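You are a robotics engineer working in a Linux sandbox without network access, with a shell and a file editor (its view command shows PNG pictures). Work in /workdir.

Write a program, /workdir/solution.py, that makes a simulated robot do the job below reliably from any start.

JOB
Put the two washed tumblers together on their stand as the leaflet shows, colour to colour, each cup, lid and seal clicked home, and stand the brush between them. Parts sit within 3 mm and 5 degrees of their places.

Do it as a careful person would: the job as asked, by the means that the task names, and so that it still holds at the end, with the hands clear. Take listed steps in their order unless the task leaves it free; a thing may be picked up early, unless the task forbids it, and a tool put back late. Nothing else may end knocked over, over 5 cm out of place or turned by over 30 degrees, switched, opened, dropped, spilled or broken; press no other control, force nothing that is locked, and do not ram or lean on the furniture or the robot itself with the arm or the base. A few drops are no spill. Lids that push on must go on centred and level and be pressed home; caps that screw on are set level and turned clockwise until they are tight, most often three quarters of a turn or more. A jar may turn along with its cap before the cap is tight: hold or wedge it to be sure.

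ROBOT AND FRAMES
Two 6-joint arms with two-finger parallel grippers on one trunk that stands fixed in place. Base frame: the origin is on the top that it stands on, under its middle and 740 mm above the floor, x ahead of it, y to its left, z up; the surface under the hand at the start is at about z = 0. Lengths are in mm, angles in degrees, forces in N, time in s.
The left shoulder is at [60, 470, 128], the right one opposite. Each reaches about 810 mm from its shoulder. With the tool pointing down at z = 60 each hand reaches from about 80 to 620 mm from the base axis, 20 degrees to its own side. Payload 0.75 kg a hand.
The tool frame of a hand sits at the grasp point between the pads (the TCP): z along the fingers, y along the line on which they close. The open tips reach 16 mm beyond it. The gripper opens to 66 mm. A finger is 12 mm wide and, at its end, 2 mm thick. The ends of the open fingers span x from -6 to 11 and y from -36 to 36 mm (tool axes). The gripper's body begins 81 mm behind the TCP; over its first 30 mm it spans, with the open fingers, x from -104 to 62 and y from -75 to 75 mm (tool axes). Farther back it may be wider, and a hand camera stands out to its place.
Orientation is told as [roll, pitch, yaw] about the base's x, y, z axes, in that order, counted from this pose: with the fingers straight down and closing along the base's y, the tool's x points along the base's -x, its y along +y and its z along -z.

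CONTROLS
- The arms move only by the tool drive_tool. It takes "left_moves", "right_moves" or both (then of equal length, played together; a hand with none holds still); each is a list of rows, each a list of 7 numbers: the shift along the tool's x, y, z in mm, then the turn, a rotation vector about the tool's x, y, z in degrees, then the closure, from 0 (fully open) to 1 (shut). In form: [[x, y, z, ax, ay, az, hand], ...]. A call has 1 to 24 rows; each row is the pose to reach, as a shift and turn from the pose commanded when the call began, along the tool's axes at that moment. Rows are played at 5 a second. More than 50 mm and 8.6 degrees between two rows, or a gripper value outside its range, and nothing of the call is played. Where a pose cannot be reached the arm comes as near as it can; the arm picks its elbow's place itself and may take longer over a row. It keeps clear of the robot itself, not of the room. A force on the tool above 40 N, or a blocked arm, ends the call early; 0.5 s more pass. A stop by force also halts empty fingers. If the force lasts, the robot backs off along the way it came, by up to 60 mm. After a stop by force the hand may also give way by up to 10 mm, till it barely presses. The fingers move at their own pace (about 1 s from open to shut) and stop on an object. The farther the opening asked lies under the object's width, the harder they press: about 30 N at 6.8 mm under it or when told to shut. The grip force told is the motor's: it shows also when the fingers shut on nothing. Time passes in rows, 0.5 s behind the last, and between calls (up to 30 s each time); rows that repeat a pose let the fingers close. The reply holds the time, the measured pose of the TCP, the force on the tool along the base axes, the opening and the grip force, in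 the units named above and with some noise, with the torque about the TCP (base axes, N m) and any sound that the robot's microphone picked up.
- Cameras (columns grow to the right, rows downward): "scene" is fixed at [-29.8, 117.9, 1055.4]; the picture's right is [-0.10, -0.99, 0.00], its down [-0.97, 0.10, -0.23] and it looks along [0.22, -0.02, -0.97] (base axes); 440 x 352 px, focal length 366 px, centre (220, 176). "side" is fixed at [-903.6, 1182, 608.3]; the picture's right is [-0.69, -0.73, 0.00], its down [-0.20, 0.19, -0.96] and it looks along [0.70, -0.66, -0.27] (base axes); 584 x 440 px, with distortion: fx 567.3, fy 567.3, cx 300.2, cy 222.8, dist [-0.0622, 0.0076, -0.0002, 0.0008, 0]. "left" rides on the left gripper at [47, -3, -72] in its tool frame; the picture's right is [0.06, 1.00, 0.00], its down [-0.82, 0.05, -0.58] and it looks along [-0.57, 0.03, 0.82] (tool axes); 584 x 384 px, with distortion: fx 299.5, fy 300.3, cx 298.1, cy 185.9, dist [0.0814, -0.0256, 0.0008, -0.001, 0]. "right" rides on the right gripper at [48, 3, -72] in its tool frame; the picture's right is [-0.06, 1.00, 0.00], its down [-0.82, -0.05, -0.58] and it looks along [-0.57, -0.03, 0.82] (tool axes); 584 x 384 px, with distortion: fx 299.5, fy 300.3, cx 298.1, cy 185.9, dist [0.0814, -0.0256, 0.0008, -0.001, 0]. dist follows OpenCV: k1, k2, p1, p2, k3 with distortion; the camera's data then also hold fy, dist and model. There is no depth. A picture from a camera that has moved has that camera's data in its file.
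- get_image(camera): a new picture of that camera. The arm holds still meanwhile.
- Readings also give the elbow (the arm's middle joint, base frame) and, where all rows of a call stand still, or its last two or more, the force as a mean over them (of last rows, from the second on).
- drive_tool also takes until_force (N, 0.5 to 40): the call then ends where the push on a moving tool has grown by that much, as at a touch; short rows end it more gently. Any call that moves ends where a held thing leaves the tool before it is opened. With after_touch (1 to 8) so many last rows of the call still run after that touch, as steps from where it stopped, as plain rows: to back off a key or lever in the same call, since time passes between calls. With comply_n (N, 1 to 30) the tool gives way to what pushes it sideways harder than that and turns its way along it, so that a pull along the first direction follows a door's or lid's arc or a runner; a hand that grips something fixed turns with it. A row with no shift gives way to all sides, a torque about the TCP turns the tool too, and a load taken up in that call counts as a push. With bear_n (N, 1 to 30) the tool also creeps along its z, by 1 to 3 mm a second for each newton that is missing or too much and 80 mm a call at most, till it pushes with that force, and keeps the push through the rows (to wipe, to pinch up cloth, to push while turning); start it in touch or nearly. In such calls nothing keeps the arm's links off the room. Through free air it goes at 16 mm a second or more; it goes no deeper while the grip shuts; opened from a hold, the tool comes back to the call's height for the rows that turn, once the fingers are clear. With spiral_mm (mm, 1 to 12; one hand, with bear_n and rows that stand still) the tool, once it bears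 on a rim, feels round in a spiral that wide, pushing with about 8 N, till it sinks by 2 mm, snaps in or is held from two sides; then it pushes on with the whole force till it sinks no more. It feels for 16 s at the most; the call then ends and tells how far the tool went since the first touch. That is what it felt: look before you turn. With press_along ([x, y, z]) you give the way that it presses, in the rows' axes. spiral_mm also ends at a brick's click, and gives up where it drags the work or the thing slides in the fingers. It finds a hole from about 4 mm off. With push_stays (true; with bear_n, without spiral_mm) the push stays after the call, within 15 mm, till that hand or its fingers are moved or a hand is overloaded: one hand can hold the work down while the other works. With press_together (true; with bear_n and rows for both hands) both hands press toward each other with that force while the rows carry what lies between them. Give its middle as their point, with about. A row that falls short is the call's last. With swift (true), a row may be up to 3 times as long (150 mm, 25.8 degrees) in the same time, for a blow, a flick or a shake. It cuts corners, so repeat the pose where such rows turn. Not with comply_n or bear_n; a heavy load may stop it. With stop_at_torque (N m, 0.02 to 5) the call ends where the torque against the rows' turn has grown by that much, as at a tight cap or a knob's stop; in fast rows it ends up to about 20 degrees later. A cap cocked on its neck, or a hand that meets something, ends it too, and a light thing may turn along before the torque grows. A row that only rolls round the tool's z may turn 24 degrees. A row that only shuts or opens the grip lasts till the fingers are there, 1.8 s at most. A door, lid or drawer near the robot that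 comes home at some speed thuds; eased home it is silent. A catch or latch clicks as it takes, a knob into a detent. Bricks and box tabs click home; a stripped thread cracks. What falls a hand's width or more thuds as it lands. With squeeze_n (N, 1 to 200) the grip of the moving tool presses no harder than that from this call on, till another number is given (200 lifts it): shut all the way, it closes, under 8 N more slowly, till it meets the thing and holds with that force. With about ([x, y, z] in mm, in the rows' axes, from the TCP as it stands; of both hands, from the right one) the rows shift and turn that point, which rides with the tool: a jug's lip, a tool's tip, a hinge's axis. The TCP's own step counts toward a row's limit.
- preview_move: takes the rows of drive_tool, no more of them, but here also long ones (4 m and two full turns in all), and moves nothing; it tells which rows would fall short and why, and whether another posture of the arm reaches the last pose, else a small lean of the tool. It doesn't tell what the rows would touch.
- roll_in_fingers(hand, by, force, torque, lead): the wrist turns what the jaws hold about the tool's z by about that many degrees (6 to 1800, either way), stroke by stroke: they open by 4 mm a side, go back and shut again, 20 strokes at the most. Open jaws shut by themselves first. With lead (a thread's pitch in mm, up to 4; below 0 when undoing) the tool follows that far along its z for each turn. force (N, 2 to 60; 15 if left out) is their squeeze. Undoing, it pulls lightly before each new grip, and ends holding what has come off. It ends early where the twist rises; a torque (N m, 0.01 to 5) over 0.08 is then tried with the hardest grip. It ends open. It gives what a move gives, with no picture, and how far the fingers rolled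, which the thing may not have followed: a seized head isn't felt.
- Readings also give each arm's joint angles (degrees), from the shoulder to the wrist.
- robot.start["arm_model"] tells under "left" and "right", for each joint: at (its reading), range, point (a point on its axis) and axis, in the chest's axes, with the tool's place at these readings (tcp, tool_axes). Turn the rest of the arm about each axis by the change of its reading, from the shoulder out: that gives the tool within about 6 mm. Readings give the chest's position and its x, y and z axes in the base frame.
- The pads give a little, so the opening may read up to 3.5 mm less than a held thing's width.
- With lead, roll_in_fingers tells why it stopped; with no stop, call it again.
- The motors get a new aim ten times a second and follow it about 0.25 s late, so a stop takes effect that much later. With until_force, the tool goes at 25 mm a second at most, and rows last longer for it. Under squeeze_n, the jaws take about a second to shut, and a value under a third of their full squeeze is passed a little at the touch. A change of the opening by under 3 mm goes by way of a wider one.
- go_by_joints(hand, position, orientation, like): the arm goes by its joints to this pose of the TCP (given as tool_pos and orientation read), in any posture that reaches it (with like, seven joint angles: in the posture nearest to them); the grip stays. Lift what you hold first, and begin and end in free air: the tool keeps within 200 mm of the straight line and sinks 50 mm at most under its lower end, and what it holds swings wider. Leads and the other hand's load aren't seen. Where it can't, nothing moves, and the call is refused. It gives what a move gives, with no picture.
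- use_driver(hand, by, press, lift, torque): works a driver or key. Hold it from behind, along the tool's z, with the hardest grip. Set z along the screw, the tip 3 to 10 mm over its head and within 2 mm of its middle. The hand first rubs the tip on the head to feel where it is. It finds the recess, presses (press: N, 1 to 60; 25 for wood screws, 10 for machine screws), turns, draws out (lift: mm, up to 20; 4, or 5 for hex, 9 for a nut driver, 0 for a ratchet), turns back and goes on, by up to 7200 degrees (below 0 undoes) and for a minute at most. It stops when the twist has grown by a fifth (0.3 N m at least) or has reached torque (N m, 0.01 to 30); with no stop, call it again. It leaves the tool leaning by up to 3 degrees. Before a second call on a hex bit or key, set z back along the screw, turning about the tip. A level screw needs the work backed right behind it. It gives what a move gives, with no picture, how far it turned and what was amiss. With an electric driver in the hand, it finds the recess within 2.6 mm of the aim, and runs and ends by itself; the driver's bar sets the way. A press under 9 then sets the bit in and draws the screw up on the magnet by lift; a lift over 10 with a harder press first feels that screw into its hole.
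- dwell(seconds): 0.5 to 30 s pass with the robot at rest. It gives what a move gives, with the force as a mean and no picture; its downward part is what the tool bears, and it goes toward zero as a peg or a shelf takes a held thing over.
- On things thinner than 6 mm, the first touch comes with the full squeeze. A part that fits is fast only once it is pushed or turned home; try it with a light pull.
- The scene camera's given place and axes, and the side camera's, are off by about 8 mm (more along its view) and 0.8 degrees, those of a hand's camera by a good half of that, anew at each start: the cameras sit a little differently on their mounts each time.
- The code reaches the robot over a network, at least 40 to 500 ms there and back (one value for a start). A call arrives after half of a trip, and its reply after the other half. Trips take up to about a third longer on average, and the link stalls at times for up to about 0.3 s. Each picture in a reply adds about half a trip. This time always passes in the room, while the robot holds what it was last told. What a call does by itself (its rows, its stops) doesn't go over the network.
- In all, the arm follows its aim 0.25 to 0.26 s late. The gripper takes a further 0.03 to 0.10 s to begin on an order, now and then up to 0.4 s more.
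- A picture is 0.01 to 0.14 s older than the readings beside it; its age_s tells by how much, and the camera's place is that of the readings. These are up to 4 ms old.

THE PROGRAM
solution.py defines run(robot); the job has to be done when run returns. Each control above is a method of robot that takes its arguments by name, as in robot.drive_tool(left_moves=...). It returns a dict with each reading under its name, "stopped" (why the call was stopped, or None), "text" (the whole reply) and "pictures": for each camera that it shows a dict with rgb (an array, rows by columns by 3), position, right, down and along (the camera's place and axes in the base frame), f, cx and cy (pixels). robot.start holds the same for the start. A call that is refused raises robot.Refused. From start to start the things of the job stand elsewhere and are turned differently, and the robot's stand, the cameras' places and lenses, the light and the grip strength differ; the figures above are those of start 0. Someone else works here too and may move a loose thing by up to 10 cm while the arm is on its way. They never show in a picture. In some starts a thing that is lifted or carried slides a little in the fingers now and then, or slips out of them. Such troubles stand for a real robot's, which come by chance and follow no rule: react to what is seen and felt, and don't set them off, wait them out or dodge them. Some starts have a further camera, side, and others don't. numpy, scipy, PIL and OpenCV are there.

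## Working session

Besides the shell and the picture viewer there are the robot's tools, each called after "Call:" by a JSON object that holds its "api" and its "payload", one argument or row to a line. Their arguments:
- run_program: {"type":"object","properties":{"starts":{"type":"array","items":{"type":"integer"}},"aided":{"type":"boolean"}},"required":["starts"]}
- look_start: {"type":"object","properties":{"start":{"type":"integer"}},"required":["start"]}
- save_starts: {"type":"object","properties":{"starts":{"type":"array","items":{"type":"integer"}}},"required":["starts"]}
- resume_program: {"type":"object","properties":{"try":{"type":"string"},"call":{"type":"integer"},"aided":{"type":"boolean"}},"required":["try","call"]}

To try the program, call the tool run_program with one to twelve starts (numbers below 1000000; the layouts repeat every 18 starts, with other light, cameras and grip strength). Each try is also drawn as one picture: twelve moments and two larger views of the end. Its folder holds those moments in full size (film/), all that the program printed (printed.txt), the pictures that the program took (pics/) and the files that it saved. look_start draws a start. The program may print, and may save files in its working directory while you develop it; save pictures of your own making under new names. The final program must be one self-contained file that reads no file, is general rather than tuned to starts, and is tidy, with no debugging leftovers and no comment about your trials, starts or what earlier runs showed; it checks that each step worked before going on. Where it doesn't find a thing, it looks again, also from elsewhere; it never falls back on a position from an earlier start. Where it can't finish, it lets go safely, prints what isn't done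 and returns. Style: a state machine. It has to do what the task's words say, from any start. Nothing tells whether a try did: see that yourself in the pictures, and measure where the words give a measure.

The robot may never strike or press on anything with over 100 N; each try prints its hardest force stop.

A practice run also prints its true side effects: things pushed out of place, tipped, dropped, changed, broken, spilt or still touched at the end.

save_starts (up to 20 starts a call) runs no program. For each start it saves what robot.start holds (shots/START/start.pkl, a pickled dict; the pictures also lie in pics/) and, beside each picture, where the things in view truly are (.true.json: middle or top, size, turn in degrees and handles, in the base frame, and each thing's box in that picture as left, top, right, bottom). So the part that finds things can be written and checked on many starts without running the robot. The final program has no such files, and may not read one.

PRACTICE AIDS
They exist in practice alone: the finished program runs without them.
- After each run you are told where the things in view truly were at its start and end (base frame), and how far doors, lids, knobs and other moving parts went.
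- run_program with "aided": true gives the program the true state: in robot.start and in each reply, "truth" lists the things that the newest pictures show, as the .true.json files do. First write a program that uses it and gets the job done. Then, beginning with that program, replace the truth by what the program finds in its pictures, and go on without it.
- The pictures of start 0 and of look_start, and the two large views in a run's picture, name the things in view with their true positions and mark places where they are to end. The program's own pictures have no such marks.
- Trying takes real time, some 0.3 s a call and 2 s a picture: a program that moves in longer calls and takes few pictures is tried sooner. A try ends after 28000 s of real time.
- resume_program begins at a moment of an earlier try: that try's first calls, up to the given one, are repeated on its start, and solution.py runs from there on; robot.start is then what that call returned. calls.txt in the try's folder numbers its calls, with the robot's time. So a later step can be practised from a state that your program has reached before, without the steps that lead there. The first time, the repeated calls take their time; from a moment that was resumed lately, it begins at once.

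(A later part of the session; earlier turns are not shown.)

```bash
cd /workdir; ls runs/010_start1 | head -30; grep -v "^    look" runs/010_start1/printed.txt | sed 's/| .*joints allow a turn about the tool.s z of: \[[^]]*\]/|/' | cut -c1-200 | head -230
```

```text
calls.txt
end.pkz
film
film.png
log.pkl
look_001.pkz
look_002.pkz
look_003.pkz
look_004.pkz
look_005.pkz
look_006.pkz
look_007.pkz
look_008.pkz
look_009.pkz
look_010.pkz
look_011.pkz
look_012.pkz
look_013.pkz
look_014.pkz
look_015.pkz
look_016.pkz
look_017.pkz
look_018.pkz
look_019.pkz
look_020.pkz
look_021.pkz
look_022.pkz
look_023.pkz
look_024.pkz
look_025.pkz
  [0 t0] survey 
  [18 t34] choose 
  [18 t34] prepare teal boot
  [18 t34] approach teal boot left lean 0 cost 3 spot None
  [20 t41] grasp teal boot
      #21 t43.3 drive_tool left z49.4 F[-0.8, -1.0, 1.2] w66.1 g0.1 stop=None |
      #22 t44.7 drive_tool left z32.0 F[-0.8, -0.7, 1.8] w66.1 g0.0 stop=None |
      #23 t46.6 drive_tool left z27.1 F[-0.1, 1.6, 1.2] w57.7 g30.4 stop=None |
      #24 t48.5 drive_tool left z61.9 F[0.7, 0.1, -1.7] w57.7 g29.8 stop=None |
  [24 t48] carry teal boot
  [26 t58] aim teal boot
  [30 t62] insert teal boot
      part vs seat [ 0.16  1.57 27.38] axis [-1.51 -1.13]
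      #31 t63.6 drive_tool left z49.8 F[0.4, -0.8, 0.8] w57.7 g29.4 stop=None |
      #32 t64.8 drive_tool left z46.9 F[-1.1, 1.2, 4.6] w57.7 g30.2 stop=None |
      #33 t66.0 drive_tool left z40.7 F[-0.7, -0.3, 2.1] w57.7 g29.7 stop=None |
      #34 t67.0 drive_tool left z39.7 F[0.6, -1.5, 9.9] w57.7 g30.1 stop=None |
      #35 t68.1 drive_tool left z39.8 F[-0.2, 1.2, 2.6] w57.7 g30.3 stop=None |
  [35 t68] release teal boot
      part vs seat [ 0.16  1.57 27.38] axis [-1.51 -1.13]
      #36 t69.5 drive_tool left z40.1 F[-1.9, -0.3, 1.2] w65.8 g0.0 stop=None |
      #37 t71.1 drive_tool left z76.0 F[-0.2, -0.2, -1.3] w66.1 g0.0 stop=None |
  [37 t71] check teal boot
  [39 t71] choose teal boot
  [39 t71] prepare orange boot
  [40 t78] approach orange boot right lean 10 cost 4 spot None
  [42 t82] grasp orange boot
      #43 t84.5 drive_tool right z50.5 F[1.9, 3.7, 0.3] w66.1 g0.0 stop=None |
      #44 t86.3 drive_tool right z27.5 F[0.2, -0.1, 0.2] w66.1 g0.0 stop=None |
      #45 t87.8 drive_tool right z25.4 F[0.8, 0.7, -0.1] w66.1 g0.0 stop=None |
      #46 t89.0 drive_tool right z28.2 F[0.4, 0.9, -1.5] w66.1 g0.0 stop=None |
      #47 t90.3 drive_tool right z23.3 F[1.0, -0.2, -1.7] w66.1 g0.0 stop=None |
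      #48 t92.2 drive_tool right z23.9 F[-0.7, -1.7, -0.7] w56.8 g29.8 stop=None |
      #49 t93.8 drive_tool right z60.3 F[0.4, 0.2, -1.3] w56.8 g29.6 stop=None |
  [49 t94] carry orange boot
  [51 t102] aim orange boot
  [58 t110] insert orange boot
      part vs seat [ 0.35  4.32 29.45] axis [-0.14 -0.49]
      #59 t111.0 drive_tool right z47.2 F[0.5, 0.3, 0.8] w56.8 g29.7 stop=None |
      #60 t112.2 drive_tool right z44.5 F[1.3, 2.0, 3.6] w56.8 g29.6 stop=None |
      #61 t114.0 drive_tool right z62.7 F[0.7, -1.0, -2.2] w56.8 g30.1 stop=None |
orange boot: it does not go in
  [61 t114] recover orange boot
  [61 t114] aim orange boot
  [65 t119] insert orange boot
      part vs seat [ 0.59  0.57 29.3 ] axis [0.28 0.1 ]
      #66 t119.9 drive_tool right z45.7 F[-0.8, 1.2, 3.4] w56.8 g30.2 stop=None |
      #67 t121.1 drive_tool right z40.3 F[1.1, 2.3, 3.5] w56.8 g29.8 stop=None |
      #68 t122.3 drive_tool right z38.8 F[0.0, 0.1, 11.7] w56.8 g29.7 stop=None |
      #69 t123.4 drive_tool right z38.9 F[1.1, 1.6, 13.5] w56.8 g30.0 stop=None |
      #70 t124.4 drive_tool right z38.8 F[0.4, -0.5, 2.0] w56.8 g29.8 stop=None |
  [70 t124] release orange boot
      part vs seat [ 0.59  0.57 29.3 ] axis [0.28 0.1 ]
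      #71 t125.8 drive_tool right z39.0 F[0.1, 0.8, 0.3] w65.8 g0.0 stop=None |
      #72 t127.4 drive_tool right z74.6 F[0.2, 0.2, -1.3] w66.1 g0.0 stop=None |
  [72 t127] check orange boot
  [74 t127] choose orange boot
  [74 t127] prepare teal cup
  [74 t127] approach teal cup left lean 0 cost 3 spot None
  [76 t134] grasp teal cup
      #77 t136.2 drive_tool left z124.8 F[1.4, -0.2, 1.7] w66.1 g0.0 stop=None |
      #78 t137.8 drive_tool left z101.3 F[-0.6, 0.0, 1.1] w66.1 g0.2 stop=None |
      #79 t139.7 drive_tool left z101.0 F[0.0, 0.6, 7.6] w56.5 g29.5 stop=None |
      #80 t141.6 drive_tool left z137.5 F[0.3, 0.4, -3.3] w56.5 g29.6 stop=None |
  [80 t142] carry teal cup
  [83 t155] aim teal cup
  [87 t160] insert teal cup
      part vs seat [-3.67 -0.43 38.71] axis [ 1.02 -0.41]
      #88 t161.3 drive_tool left z142.8 F[1.0, -0.8, -0.5] w56.5 g29.7 stop=None |
      #89 t162.6 drive_tool left z138.9 F[-1.0, -0.2, 3.0] w56.5 g29.7 stop=None |
      #90 t163.8 drive_tool left z132.0 F[0.2, -0.4, -0.6] w56.5 g29.9 stop=None |
      #91 t165.0 drive_tool left z124.6 F[0.0, -0.3, -0.3] w56.5 g29.7 stop=None |
      #92 t166.2 drive_tool left z120.4 F[-0.4, -0.2, 0.5] w56.5 g29.8 stop=None |
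      #93 t167.2 drive_tool left z118.5 F[1.4, -2.0, 2.9] w56.5 g29.8 stop=None |
      #94 t168.2 drive_tool left z117.3 F[1.1, -0.9, 7.7] w56.5 g29.4 stop=None | / heard: snap
      #95 t169.3 drive_tool left z117.2 F[1.3, -1.4, 10.7] w56.5 g29.2 stop=None |
      #96 t170.3 drive_tool left z117.0 F[1.9, -2.7, 16.4] w56.5 g29.7 stop=None |
      #97 t171.3 drive_tool left z117.0 F[2.2, -3.2, 19.8] w56.5 g29.4 stop=None |
      #98 t172.4 drive_tool left z117.0 F[1.2, -1.3, 0.6] w56.5 g29.8 stop=None |
  [98 t172] release teal cup
      part vs seat [-3.67 -0.43 38.71] axis [ 1.02 -0.41]
      #99 t173.8 drive_tool left z117.1 F[1.3, -1.9, -0.2] w66.1 g0.2 stop=None |
      #100 t175.6 drive_tool left z160.6 F[0.6, -0.8, -1.9] w66.1 g0.0 stop=None |
  [100 t176] check teal cup
  [102 t176] choose teal cup
  [102 t176] prepare orange cup
  [102 t176] approach orange cup left lean 10 cost 3 spot None
  [104 t182] grasp orange cup
      #105 t183.8 drive_tool left z128.0 F[0.8, -0.1, 1.6] w66.1 g0.1 stop=None |
      #106 t185.5 drive_tool left z102.0 F[1.7, 0.2, 1.2] w66.1 g0.0 stop=None |
      #107 t187.4 drive_tool left z101.5 F[-0.2, 0.0, 5.7] w56.8 g29.8 stop=None |
      #108 t189.2 drive_tool left z142.2 F[0.5, -0.2, -2.1] w56.8 g29.4 stop=None |
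  [108 t189] carry orange cup
  [111 t202] aim orange cup
  [115 t207] insert orange cup
      part vs seat [ 0.04  1.67 39.77] axis [-0.19 -0.19]
      #116 t208.1 drive_tool left z140.4 F[0.1, -0.9, 0.3] w56.8 g29.6 stop=None |
      #117 t209.5 drive_tool left z136.3 F[2.1, -3.1, -0.9] w56.8 g29.2 stop=None |
      #118 t211.2 drive_tool left z128.0 F[0.3, -0.6, -0.3] w56.8 g29.9 stop=None |
      #119 t212.4 drive_tool left z121.1 F[1.0, -0.8, -0.8] w56.8 g30.5 stop=None |
      #120 t213.6 drive_tool left z118.5 F[-0.2, 0.3, 3.8] w56.8 g30.3 stop=None |
      #121 t214.6 drive_tool left z117.7 F[-1.1, 0.9, 9.4] w56.8 g29.6 stop=None | / heard: snap
      #122 t215.6 drive_tool left z117.3 F[0.4, 0.1, 14.3] w56.8 g29.8 stop=None |
      #123 t216.7 drive_tool left z116.1 F[0.5, 0.5, 14.3] w56.8 g29.6 stop=None |
      #124 t217.7 drive_tool left z114.1 F[1.8, -3.9, 18.7] w56.5 g28.4 stop=None |
      #125 t218.7 drive_tool left z114.1 F[2.3, -2.8, 21.7] w56.5 g28.9 stop=None |
      #126 t219.7 drive_tool left z114.1 F[0.6, -0.5, 0.0] w56.5 g28.9 stop=None |
  [126 t220] release orange cup
      part vs seat [ 0.04  1.67 39.77] axis [-0.19 -0.19]
      #127 t221.1 drive_tool left z114.3 F[0.4, -0.1, -0.6] w66.1 g0.1 stop=None |
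      #128 t223.0 drive_tool left z157.3 F[0.4, -0.7, -2.4] w66.1 g0.2 stop=None |
  [128 t223] check orange cup
  [130 t223] choose orange cup
  [130 t223] prepare teal lid
  [130 t223] approach teal lid left lean 0 cost 2 spot None
  [132 t229] grasp teal lid
      #133 t231.5 drive_tool left z44.7 F[0.5, -0.2, 1.2] w66.1 g0.0 stop=None |
      #134 t232.9 drive_tool left z26.5 F[0.4, 0.0, 0.9] w66.1 g0.0 stop=None |
      #135 t234.8 drive_tool left z25.6 F[0.0, 0.3, 3.5] w57.1 g30.1 stop=None |
      #136 t236.5 drive_tool left z63.4 F[-0.1, -0.1, -3.2] w57.1 g29.9 stop=None |
  [136 t236] carry teal lid
  [138 t246] aim teal lid
  [145 t254] insert teal lid
      part vs seat [ 4.81 -0.08 26.87] axis [-0.53 -0.05]
      #146 t254.8 drive_tool left z146.3 F[-1.5, 2.0, 16.8] w57.1 g29.9 stop=None |
      #147 t256.2 drive_tool left z151.6 F[-1.8, 2.3, -1.0] w57.1 g30.0 stop=None |
teal lid: it does not go in
  [147 t256] recover teal lid
  [147 t256] aim teal lid
  [154 t264] insert teal lid
      part vs seat [ 1.05  0.98 19.58] axis [ 1.47 -2.1 ]
      #155 t265.5 drive_tool left z146.0 F[-1.7, 1.4, 18.4] w57.1 g29.2 stop=None |
      #156 t267.1 drive_tool left z157.1 F[0.3, -0.4, -1.2] w57.1 g29.8 stop=None |
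teal lid: it does not go in
  [156 t267] recover teal lid
  [156 t267] aim teal lid
  [160 t272] insert teal lid
      part vs seat [-0.02  1.25 25.83] axis [ 0.84 -1.09]
      #161 t273.2 drive_tool left z145.4 F[-1.5, 3.1, 18.4] w57.1 g29.8 stop=None |
      #162 t274.6 drive_tool left z146.3 F[-0.9, 2.2, -0.9] w57.1 g30.1 stop=None |
teal lid: it does not go in
  [162 t275] recover teal lid
  [162 t275] aim teal lid
  [169 t283] insert teal lid
      part vs seat [ 0.75  1.32 15.01] axis [ 1.7  -3.13]
      #170 t284.1 drive_tool left z144.2 F[-0.9, 1.1, 17.3] w57.1 g30.1 stop=None |
      #171 t285.9 drive_tool left z157.6 F[-0.5, -0.1, -1.4] w57.1 g30.3 stop=None |
teal lid: it does not go in
  [171 t286] recover teal lid
  [171 t286] aim teal lid
  [175 t291] insert teal lid
      part vs seat [-1.44  2.94 27.65] axis [ 2.9  -4.02]
      #176 t292.1 drive_tool left z143.3 F[-1.4, 1.9, 15.1] w57.1 g30.3 stop=None |
      #177 t294.0 drive_tool left z154.0 F[-0.8, -0.1, -2.2] w57.1 g30.3 stop=None |
teal lid: it does not go in
  [177 t294] recover teal lid
  [177 t294] aim teal lid
  [182 t300] insert teal lid
      part vs seat [-2.06  3.23 25.12] axis [ 5.01 -6.12]
      #183 t301.6 drive_tool left z137.7 F[2.1, -1.6, 9.4] w57.1 g30.2 stop=None |
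      #184 t302.8 drive_tool left z134.9 F[-0.4, -0.1, 11.8] w57.1 g30.0 stop=None |
      #185 t304.1 drive_tool left z134.7 F[0.6, -1.0, 15.1] w57.1 g30.0 stop=None |
      #186 t305.1 drive_tool left z133.6 F[0.0, -1.6, 14.9] w57.1 g30.0 stop=None | / heard: snap, pop
      #187 t306.3 drive_tool left z133.6 F[1.8, -4.1, 21.1] w57.1 g30.0 stop=None | / heard: snap
      #188 t307.3 drive_tool left z133.4 F[2.2, -4.1, 24.5] w57.1 g30.0 stop=None |
      #189 t308.3 drive_tool left z133.4 F[3.6, -5.3, 26.8] w57.1 g29.3 stop=None |
      #190 t309.3 drive_tool left z132.6 F[2.6, -4.9, 25.4] w57.1 g29.6 stop=None |
      #191 t310.5 drive_tool left z133.0 F[-0.6, 1.1, -0.5] w57.1 g29.9 stop=None |
  [191 t310] release teal lid
      part vs seat [-2.06  3.23 25.12] axis [ 5.01 -6.12]
      #192 t312.0 drive_tool left z133.1 F[0.0, 0.6, -0.3] w66.1 g0.1 stop=None |
      #193 t313.6 drive_tool left z168.1 F[0.3, -0.9, -1.9] w66.1 g0.0 stop=None |
  [193 t314] check teal lid
  [195 t314] choose teal lid
  [195 t314] prepare orange lid
  [195 t314] approach orange lid right lean 10 cost 3 spot None
  [197 t319] grasp orange lid
      #198 t321.7 drive_tool right z43.6 F[0.1, 0.9, 1.3] w66.1 g0.1 stop=None |
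      #199 t323.1 drive_tool right z25.1 F[0.6, 0.4, 1.3] w66.1 g0.1 stop=None |
      #200 t325.0 drive_tool right z24.0 F[-1.8, 0.0, 3.9] w58.0 g29.2 stop=None |
      #201 t326.9 drive_tool right z58.1 F[-0.8, -0.6, -2.2] w58.0 g30.0 stop=None |
  [201 t327] carry orange lid
  [204 t339] aim orange lid
  [208 t344] insert orange lid
      part vs seat [-3.15 -1.58 22.08] axis [1.08 0.66]
      #209 t345.6 drive_tool right z139.7 F[-0.2, 0.4, 0.1] w58.0 g29.9 stop=None |
      #210 t346.8 drive_tool right z136.1 F[-0.8, -1.1, 3.3] w58.0 g29.5 stop=None |
      #211 t347.8 drive_tool right z136.0 F[-0.1, 1.1, 6.1] w58.0 g30.0 stop=None |
      #212 t348.8 drive_tool right z134.6 F[-0.4, -0.7, 8.1] w58.0 g29.9 stop=None | / heard: snap, pop
      #213 t349.9 drive_tool right z134.6 F[0.8, -0.1, 12.1] w58.0 g30.2 stop=None |
      #214 t351.0 drive_tool right z134.5 F[0.5, -0.1, 15.9] w58.0 g29.9 stop=None |
      #215 t352.0 drive_tool right z134.3 F[1.1, 2.6, 21.2] w58.0 g30.2 stop=None |
      #216 t353.0 drive_tool right z131.6 F[-0.6, -0.1, 19.3] w58.3 g29.6 stop=None |
      #217 t354.0 drive_tool right z131.3 F[-0.6, -0.7, 2.7] w58.0 g30.5 stop=None |
  [217 t354] release orange lid
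      part vs seat [-3.15 -1.58 22.08] axis [1.08 0.66]
      #218 t355.5 drive_tool right z131.5 F[-0.1, -1.0, 0.1] w66.1 g0.0 stop=None |
      #219 t357.1 drive_tool right z163.5 F[-0.4, 0.0, -1.3] w66.1 g0.0 stop=None |
  [219 t357] check orange lid
  [221 t357] choose orange lid
  [221 t357] prepare teal seal
  [221 t357] approach teal seal left lean 0 cost 2 spot None
  [224 t366] grasp teal seal
      #225 t368.3 drive_tool left z41.6 F[0.5, -1.0, 1.1] w46.1 g0.0 stop=None |
      #226 t369.7 drive_tool left z26.0 F[0.7, 0.1, 1.7] w46.1 g0.1 stop=None |
      #227 t371.4 drive_tool left z25.3 F[-0.4, 0.6, 3.1] w25.8 g30.0 stop=None |
      #228 t373.0 drive_tool left z56.6 F[0.5, -0.2, -2.3] w25.8 g30.1 stop=None |
  [228 t373] carry teal seal
  [231 t386] aim teal seal
  [237 t394] insert teal seal
      part vs seat [ 0.08 -0.5  21.57] axis [-0.57 -0.68]
      #238 t395.0 drive_tool left z157.2 F[1.5, -1.9, 2.3] w25.8 g29.3 stop=None |
      #239 t396.2 drive_tool left z152.9 F[0.8, -0.3, 0.9] w25.8 g29.9 stop=None |
      #240 t397.2 drive_tool left z151.8 F[-0.3, 0.6, 2.4] w25.8 g30.3 stop=None | / heard: snap
      #241 t398.3 drive_tool left z151.8 F[0.5, -0.7, 7.2] w25.8 g30.0 stop=None |
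      #242 t399.3 drive_tool left z151.3 F[0.4, -2.3, 11.0] w25.8 g30.0 stop=None | / heard: pop
      #243 t400.3 drive_tool left z151.0 F[0.0, -0.2, 14.3] w25.8 g30.2 stop=None |
      #244 t401.3 drive_tool left z151.0 F[0.8, -0.5, 17.9] w25.8 g30.0 stop=None |
      #245 t402.3 drive_tool left z151.2 F[0.2, 0.6, 3.9] w25.8 g30.0 stop=None |
  [245 t402] release teal seal
      part vs seat [ 0.08 -0.5  21.57] axis [-0.57 -0.68]
      #246 t403.7 drive_tool left z151.4 F[0.3, -0.9, 1.1] w45.8 g0.1 stop=None |
      #247 t405.4 drive_tool left z182.1 F[-0.7, 0.0, -2.1] w45.8 g0.0 stop=None |
  [247 t405] check teal seal
  [249 t405] choose teal seal
  [249 t405] prepare orange seal
  [249 t405] approach orange seal right lean 10 cost 3 spot None
  [252 t414] grasp orange seal
      #253 t416.6 drive_tool right z39.5 F[-0.4, 0.4, 1.5] w46.1 g0.2 stop=None |
      #254 t418.0 drive_tool right z22.9 F[0.3, 0.9, 0.9] w46.1 g0.0 stop=None |
```

View /workdir/runs/010_start1/film.png

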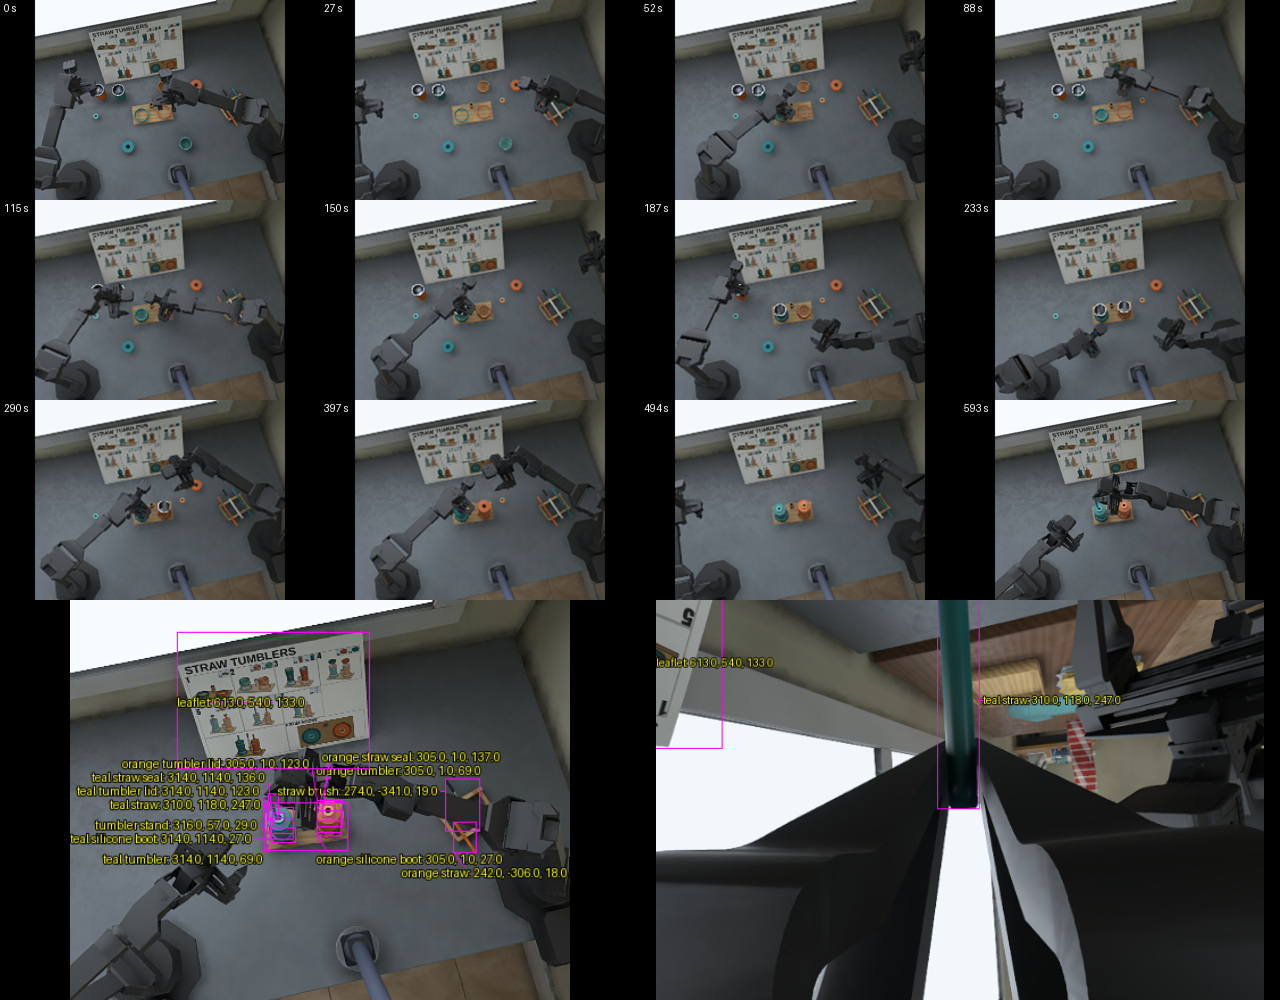

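```bash
cd /workdir; cat > dev/pr.sh <<'E'
#!/bin/bash
sed 's/| .*joints allow a turn about the tool.s z of: \[[^]]*\]/|/; s/ drive_tool//; s/ stop=None//' /workdir/runs/$1/printed.txt
E
chmod +x dev/pr.sh; dev/pr.sh 010_start1 | grep "^    look" | cut -c1-220 | head -75;  dev/pr.sh 010_start1 | grep -v "^    look" | sed -n 231,290p | cut -c1-150
```

```text
    look 1 left 1.3s tcup:81[-4,-6,-1] ocup:92[2,-6,0]
    look 2 right 1.5s sta:80[5,6,4] oboo:97[2,-1,0] osea:79[-4,4,0]
    look 3 left 1.0s sta:87[7,0,4] tboo:86[8,-2,0] oboo:73[10,1,0] tcup:95[5,3,-1] tlid:73[5,-1,0] tsea:76[4,2,-1] osea:79[9,0,-1]
    look 4 left 0.6s sta:79[4,-3,4] oboo:73[5,-3,0] tcup:71[3,-1,0] ocup:87[5,-1,0] tlid:74[3,-1,0] olid:76[4,-3,0] tsea:84[3,0,-1] osea:77[4,-3,-1]
    look 5 left 0.4s tcup:78[4,1,0] ocup:85[5,1,0] tlid:81[4,-1,0] tsea:72[4,1,-1]
    look 6 left 0.5s tsea:77[4,1,-1]
    look 7 right 0.5s sta:77[6,0,5] tboo:98[5,-2,0] oboo:75[7,0,0] tcup:77[5,1,-1] tlid:68[4,0,0] olid:67[7,-1,0]
    look 8 right 0.5s sta:79[5,0,5] tboo:98[4,-2,0] oboo:84[6,-1,0] olid:66[6,-1,0] osea:75[5,-1,-1]
    look 9 right 0.5s 
    look 10 right 0.5s 
    look 11 left 0.3s tboo:99[4,-2,0]
    look 12 left 0.3s sta:82[5,-1,5] tboo:93[5,0,0] oboo:94[6,-1,0]
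    look 13 right 0.4s sta:75[5,-1,5] tboo:85[5,-1,0] oboo:91[7,-1,0] tcup:96[5,0,-1] tlid:88[4,-1,-1] tsea:71[5,1,-1]
    look 14 left 0.4s sta:87[5,-1,5] tboo:98[5,-1,1] oboo:97[7,-1,0] olid:70[6,-2,0]
    look 15 right 0.4s sta:80[5,-1,5] tboo:69[5,0,0] oboo:100[7,-1,0] tcup:90[5,0,-1] ocup:81[6,1,0] tlid:90[4,-1,-1] tsea:71[5,1,-1]
    look 16 right 0.3s oboo:96[7,-1,0]
    look 17 right 0.3s sta:84[5,-1,5] tboo:98[5,-1,0] oboo:97[5,-2,2] tcup:89[5,0,-1] tsea:100[5,1,-1]
    look 18 left 0.4s sta:70[5,-1,5] tboo:87[5,-1,0] oboo:73[6,3,2] olid:74[6,-2,0] osea:84[5,-1,-1]
    look 19 right 0.3s sta:76[5,0,5] tboo:99[6,0,0] oboo:98[5,-1,1] tcup:97[5,0,-1] tsea:98[5,1,-1]
    look 20 left 0.4s sta:67[5,0,5] tboo:89[6,0,0] oboo:75[6,3,2] olid:78[6,-2,0] osea:86[5,-1,-1]
    look 21 right 0.5s sta:87[5,0,5] tboo:98[5,0,0] oboo:97[5,-1,1] tcup:93[5,0,-1] tsea:100[5,1,-1]
    look 22 left 0.4s sta:67[5,0,5] tboo:89[5,0,0] oboo:75[5,0,0] olid:75[6,-2,0] osea:100[5,-1,-1]
    look 23 left 0.5s sta:51[5,0,5] tboo:74[5,0,0] tcup:76[5,1,-1] ocup:79[6,1,-1]
    look 24 left 0.4s sta:74[5,0,5] tboo:84[5,0,0] tcup:60[4,0,-1] olid:73[6,-1,0]
    look 25 right 0.4s sta:78[5,0,5] tboo:68[6,0,0] oboo:98[5,-1,0] tcup:76[5,-1,-1] tlid:84[4,0,-1] tsea:83[4,1,-1] osea:94[5,-1,-1]
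    look 26 left 0.4s sta:75[5,0,5] tboo:84[5,0,0] oboo:94[5,0,0] tcup:79[4,1,0] olid:73[6,-2,0]
    look 27 right 0.5s sta:79[5,0,5] tboo:71[5,0,0] oboo:98[5,0,0] tcup:82[7,2,-3] tlid:90[4,0,-1] tsea:86[4,1,-1] osea:100[5,-1,-1]
    look 28 left 0.3s ocup:89[6,1,-1]
    look 29 left 0.3s oboo:92[5,-1,0] ocup:79[4,-1,-1]
    look 30 right 0.5s sta:83[5,0,5] tboo:65[5,0,0] oboo:65[5,-1,0] tcup:83[7,2,-3] ocup:83[5,-1,-1] tlid:87[4,-1,-1] olid:86[6,-2,0] osea:91[5,-1,-1]
    look 31 left 0.4s ocup:78[4,-1,-2] olid:81[6,-2,0]
    look 32 right 0.5s sta:82[5,0,5] tboo:75[6,0,-2] oboo:65[4,-1,0] tcup:84[8,4,-5] ocup:78[6,0,-1] tlid:80[4,-1,-1] olid:82[6,-2,0] osea:91[5,-1,-1]
    look 33 left 0.4s sta:67[5,0,5] tboo:87[5,0,0] tlid:97[3,-1,0]
    look 34 left 0.5s sta:74[5,0,5] oboo:59[4,-1,0] tcup:70[2,2,-4] tlid:92[5,0,0] olid:73[6,-2,0]
    look 35 right 0.5s sta:70[4,0,5] tboo:81[5,0,0] tcup:81[4,4,-6] ocup:81[4,-1,0] tlid:73[4,1,0] tsea:79[4,1,-1]
    look 36 left 0.4s sta:74[4,0,5] tboo:87[4,0,0] tlid:91[5,0,1] olid:67[6,-2,0]
    look 37 right 0.5s sta:61[4,0,5] tboo:79[4,0,0] tcup:79[3,4,-6] ocup:81[4,-1,0] tlid:72[5,0,-1] tsea:83[4,1,-1]
    look 38 left 0.5s sta:79[4,0,5] tboo:72[4,0,0] oboo:74[4,-1,0] tlid:92[5,1,0] olid:74[5,-2,0]
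    look 39 right 0.5s sta:66[4,0,5] tboo:77[4,0,0] tcup:72[3,3,-6] ocup:84[4,-1,0] tlid:71[4,0,0] tsea:83[4,1,-1]
    look 40 left 0.4s sta:81[4,0,5] tboo:85[4,0,0] oboo:76[4,-1,0] tlid:94[4,0,0] olid:74[5,-2,0]
    look 41 right 0.5s sta:66[4,0,5] tboo:74[4,0,0] tcup:76[3,3,-6] ocup:86[4,-1,0] tlid:82[5,0,0] tsea:86[4,1,-1]
    look 42 left 0.4s sta:79[4,0,5] tboo:72[4,0,0] oboo:80[4,0,0] tlid:92[4,0,0] olid:68[5,-2,0]
    look 43 right 0.5s sta:64[4,0,5] tboo:74[4,0,0] tcup:74[3,3,-6] ocup:83[4,-1,0] tlid:80[4,0,0] tsea:98[4,1,-1]
    look 44 left 0.3s sta:78[4,0,5] tboo:91[4,0,0] oboo:84[4,0,0] tcup:87[4,0,-2] tlid:96[4,0,1] olid:73[5,-2,0]
    look 45 right 0.5s sta:66[4,0,5] tboo:71[4,0,0] tcup:84[4,2,-6] ocup:77[4,-1,0] tlid:62[3,0,-1] tsea:98[4,1,-1]
    look 46 left 0.4s oboo:68[4,-2,0] tcup:60[5,-2,-4] ocup:70[4,-2,0] tlid:97[5,0,1] olid:79[5,-2,0]
    look 47 right 0.5s sta:64[4,0,5] tboo:79[5,-1,0] tcup:78[5,-2,-4] ocup:80[4,-1,0] tlid:88[5,0,0] tsea:81[4,1,-1]
    look 48 right 0.4s olid:84[4,-1,0] osea:95[4,-1,-1]
    look 49 right 0.4s tcup:59[5,-1,-4] ocup:86[4,-1,-1] tlid:97[5,0,0] olid:94[5,0,1]
    look 50 left 0.4s sta:68[4,0,5] ocup:80[4,-1,-1] tlid:93[5,0,1] olid:68[5,0,0] osea:91[4,-1,-1]
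    look 51 right 0.5s tcup:92[5,1,-2] ocup:91[5,0,-1] tlid:95[6,-1,2] olid:94[5,0,1]
    look 52 left 0.5s sta:71[4,0,5] ocup:93[5,0,-1] tlid:84[5,0,1] olid:91[5,1,1] osea:88[4,-1,-1]
    look 53 left 0.4s tsea:99[4,1,-1]
    look 54 left 0.4s sta:72[4,0,5] tboo:95[4,0,2] oboo:78[4,-1,0] tcup:69[3,2,-3] ocup:84[5,0,-1] tlid:83[6,-1,1] tsea:87[5,1,1]
    look 55 right 0.5s sta:64[4,0,5] tcup:92[4,3,-2] tlid:95[2,3,-1] olid:94[5,0,1] tsea:75[4,1,-1]
    look 56 left 0.4s sta:74[4,0,5] tboo:86[4,0,3] oboo:86[4,-1,0] tcup:83[3,2,-1] tlid:92[5,0,0] tsea:93[4,0,1]
    look 57 right 0.4s sta:62[4,0,5] tboo:92[5,-1,2] tcup:90[5,1,-3] tlid:98[4,-1,-3] olid:90[5,0,1] tsea:92[4,-1,-3]
    look 58 right 0.4s osea:93[4,-1,-1]
    look 59 right 0.3s ocup:87[5,0,-1] tlid:90[5,1,-1] olid:89[5,0,1] tsea:98[5,1,-1] osea:99[5,0,0]
    look 60 left 0.4s tcup:54[5,1,-1] ocup:77[5,0,-1] tlid:78[5,0,0] olid:72[5,0,1] tsea:98[5,0,0] osea:83[4,-1,0] tstr:MISS[3,-5,0]
    look 61 right 0.4s tboo:74[5,-1,1] tcup:79[5,1,-1] ocup:92[5,0,-1] tlid:95[5,0,0] olid:95[5,0,1] tsea:91[5,0,0] osea:90[5,0,1] tstr:MISS[3,-5,0]
    look 62 left 0.4s tcup:57[4,1,-1] ocup:81[5,0,-1] tlid:73[5,0,0] olid:80[5,0,1] tsea:98[4,0,0] osea:90[5,0,0] tstr:MISS[3,-5,0]
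    look 63 left 0.3s tstr:MISS[3,-5,0]
    look 64 left 0.3s tstr:MISS[3,-5,0]
    look 65 left 0.4s sta:53[4,0,5] tboo:66[4,-1,0] oboo:63[4,0,0] tcup:81[4,-1,-3] ocup:73[5,0,-1] tlid:85[4,-1,-1] olid:95[5,0,1] tsea:77[4,0,-2] osea:86[5,0,0] tstr:MISS[3,-5,0]
    look 66 left 0.3s sta:83[4,0,5] oboo:62[4,-1,0] tcup:70[4,0,0] ocup:87[5,0,-1] tlid:86[3,1,2] olid:94[5,0,1] osea:88[5,-1,0] tstr:MISS[3,-5,0]
    look 67 right 0.3s tstr:98[-2,4,0]
    look 68 right 0.4s tstr:100[-1,1,0]
    look 69 right 0.5s sta:85[4,0,5] oboo:62[4,0,0] ocup:92[4,0,-1] olid:99[5,0,1] osea:74[5,0,0]
    look 70 right 0.5s sta:60[4,0,5] ocup:72[4,0,-1] olid:83[5,0,1] osea:66[5,0,0]
    look 71 right 0.4s tstr:90[0,1,0]
    look 72 right 0.4s tstr:100[8,4,-1]
    look 73 left 0.6s sta:85[4,0,5] tboo:80[4,-1,0] oboo:60[4,0,0] tcup:81[4,0,-1] ocup:91[4,0,-1] tlid:72[4,0,1] olid:81[5,0,1] tsea:92[3,1,1] osea:69[5,0,0] tstr:80[5,0,0]
    look 74 left 0.6s sta:82[4,0,5] tboo:80[4,-1,0] oboo:55[4,0,0] tcup:85[4,0,-1] ocup:91[4,0,-1] tlid:92[5,0,1] olid:100[5,0,1] tsea:96[4,0,1] osea:69[5,0,0] tstr:91[9,-5,-3]
    look 75 right 0.4s 
      #255 t419.6 right z22.5 F[1.0, 1.0, 3.2] w25.5 g29.6 |
      #256 t421.3 right z53.6 F[0.3, -0.2, -1.1] w25.5 g30.4 |
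  [256 t421] carry orange seal
  [260 t435] aim orange seal
  [264 t439] insert orange seal
      part vs seat [-1.85 -1.24 25.61] axis [0.11 0.08]
      #265 t441.0 right z152.1 F[1.8, 4.9, 0.5] w25.5 g30.2 |
      #266 t442.2 right z148.9 F[3.3, 4.4, 2.3] w25.5 g30.3 |
      #267 t443.2 right z148.9 F[1.6, 4.4, 1.6] w25.5 g30.0 |
      #268 t444.2 right z148.9 F[1.7, 2.2, 1.3] w25.5 g30.3 |
      #269 t445.2 right z148.4 F[1.8, 3.4, 6.7] w25.5 g30.1 |
      #270 t446.3 right z148.4 F[0.8, 1.0, 8.6] w25.5 g30.6 |
      #271 t447.3 right z148.4 F[2.0, 1.9, 10.4] w25.5 g30.0 |
      #272 t448.4 right z148.6 F[-0.7, -1.6, 0.2] w25.5 g30.0 |
  [272 t448] release orange seal
      part vs seat [-1.85 -1.24 25.61] axis [0.11 0.08]
      #273 t450.0 right z148.9 F[-0.7, -1.5, -1.0] w45.5 g0.1 |
      #274 t451.4 right z179.7 F[-2.3, -3.9, -1.2] w45.5 g0.0 |
  [274 t451] check orange seal
  [276 t451] choose orange seal
  [276 t451] search teal straw
  [294 t490] choose teal straw
  [294 t490] prepare teal straw
  [294 t490] approach teal straw right lean 55 cost 5 spot None
  [297 t494] grasp teal straw
      #298 t496.5 right z41.1 F[-0.1, 0.1, 1.4] w27.5 g0.1 |
      #299 t497.9 right z22.9 F[0.8, -0.3, 0.4] w27.5 g0.2 |
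      #300 t499.5 right z22.2 F[1.0, -1.0, 2.2] w6.7 g29.9 |
      #301 t501.1 right z55.2 F[-0.2, 0.7, -1.5] w6.7 g29.8 |
  [301 t501] carry teal straw
  [304 t512] aim teal straw
  [312 t522] insert teal straw
      part vs seat [  6.95 -10.95 131.75] axis [-3.16  4.43]
      #313 t523.0 right z303.3 F[2.6, 5.9, 1.8] w6.7 g29.8 |
      #314 t524.3 right z298.9 F[2.3, 4.5, 2.3] w6.7 g29.7 |
      #315 t525.5 right z293.1 F[1.5, 2.8, 0.8] w6.7 g30.1 |
      #316 t526.7 right z289.4 F[1.7, 4.2, 3.0] w6.7 g29.8 |
      #317 t528.3 right z319.9 F[-1.4, -4.4, -2.1] w6.7 g29.9 |
teal straw: it does not go in
  [317 t528] recover teal straw
  [317 t528] aim teal straw
  [324 t536] insert teal straw
      part vs seat [  0.47  -1.55 131.84] axis [0.06 0.5 ]
      #325 t537.6 right z305.3 F[2.1, 4.5, 2.3] w6.7 g30.0 |
      #326 t538.8 right z299.0 F[1.6, 4.7, 1.3] w6.7 g30.1 |
      #327 t540.0 right z292.9 F[1.2, 4.6, 0.7] w6.7 g30.5 |
      #328 t541.2 right z289.1 F[1.6, 3.6, 2.5] w6.7 g30.3 |
      #329 t542.9 right z319.6 F[-1.6, -3.6, -2.4] w6.7 g29.6 |
teal straw: it does not go in
  [329 t543] recover teal straw
  [329 t543] aim teal straw
  [336 t552] insert teal straw
      part vs seat [ -1.36   0.65 135.46] axis [ 0.18 -0.32]
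      #337 t552.8 right z302.4 F[2.2, 4.8, 1.5] w6.7 g30.0 |
      #338 t554.1 right z298.4 F[2.6, 4.2, 1.3] w6.7 g30.2 |
      #339 t555.3 right z291.3 F[2.0, 4.2, 1.9] w6.7 g30.2 |
      #340 t556.5 right z289.1 F[1.3, 4.5, 3.0] w6.7 g29.9 |
      #341 t558.2 right z322.4 F[-1.7, -3.9, -2.5] w6.7 g30.1 |
teal straw: it does not go in
  [341 t558] recover teal straw
```

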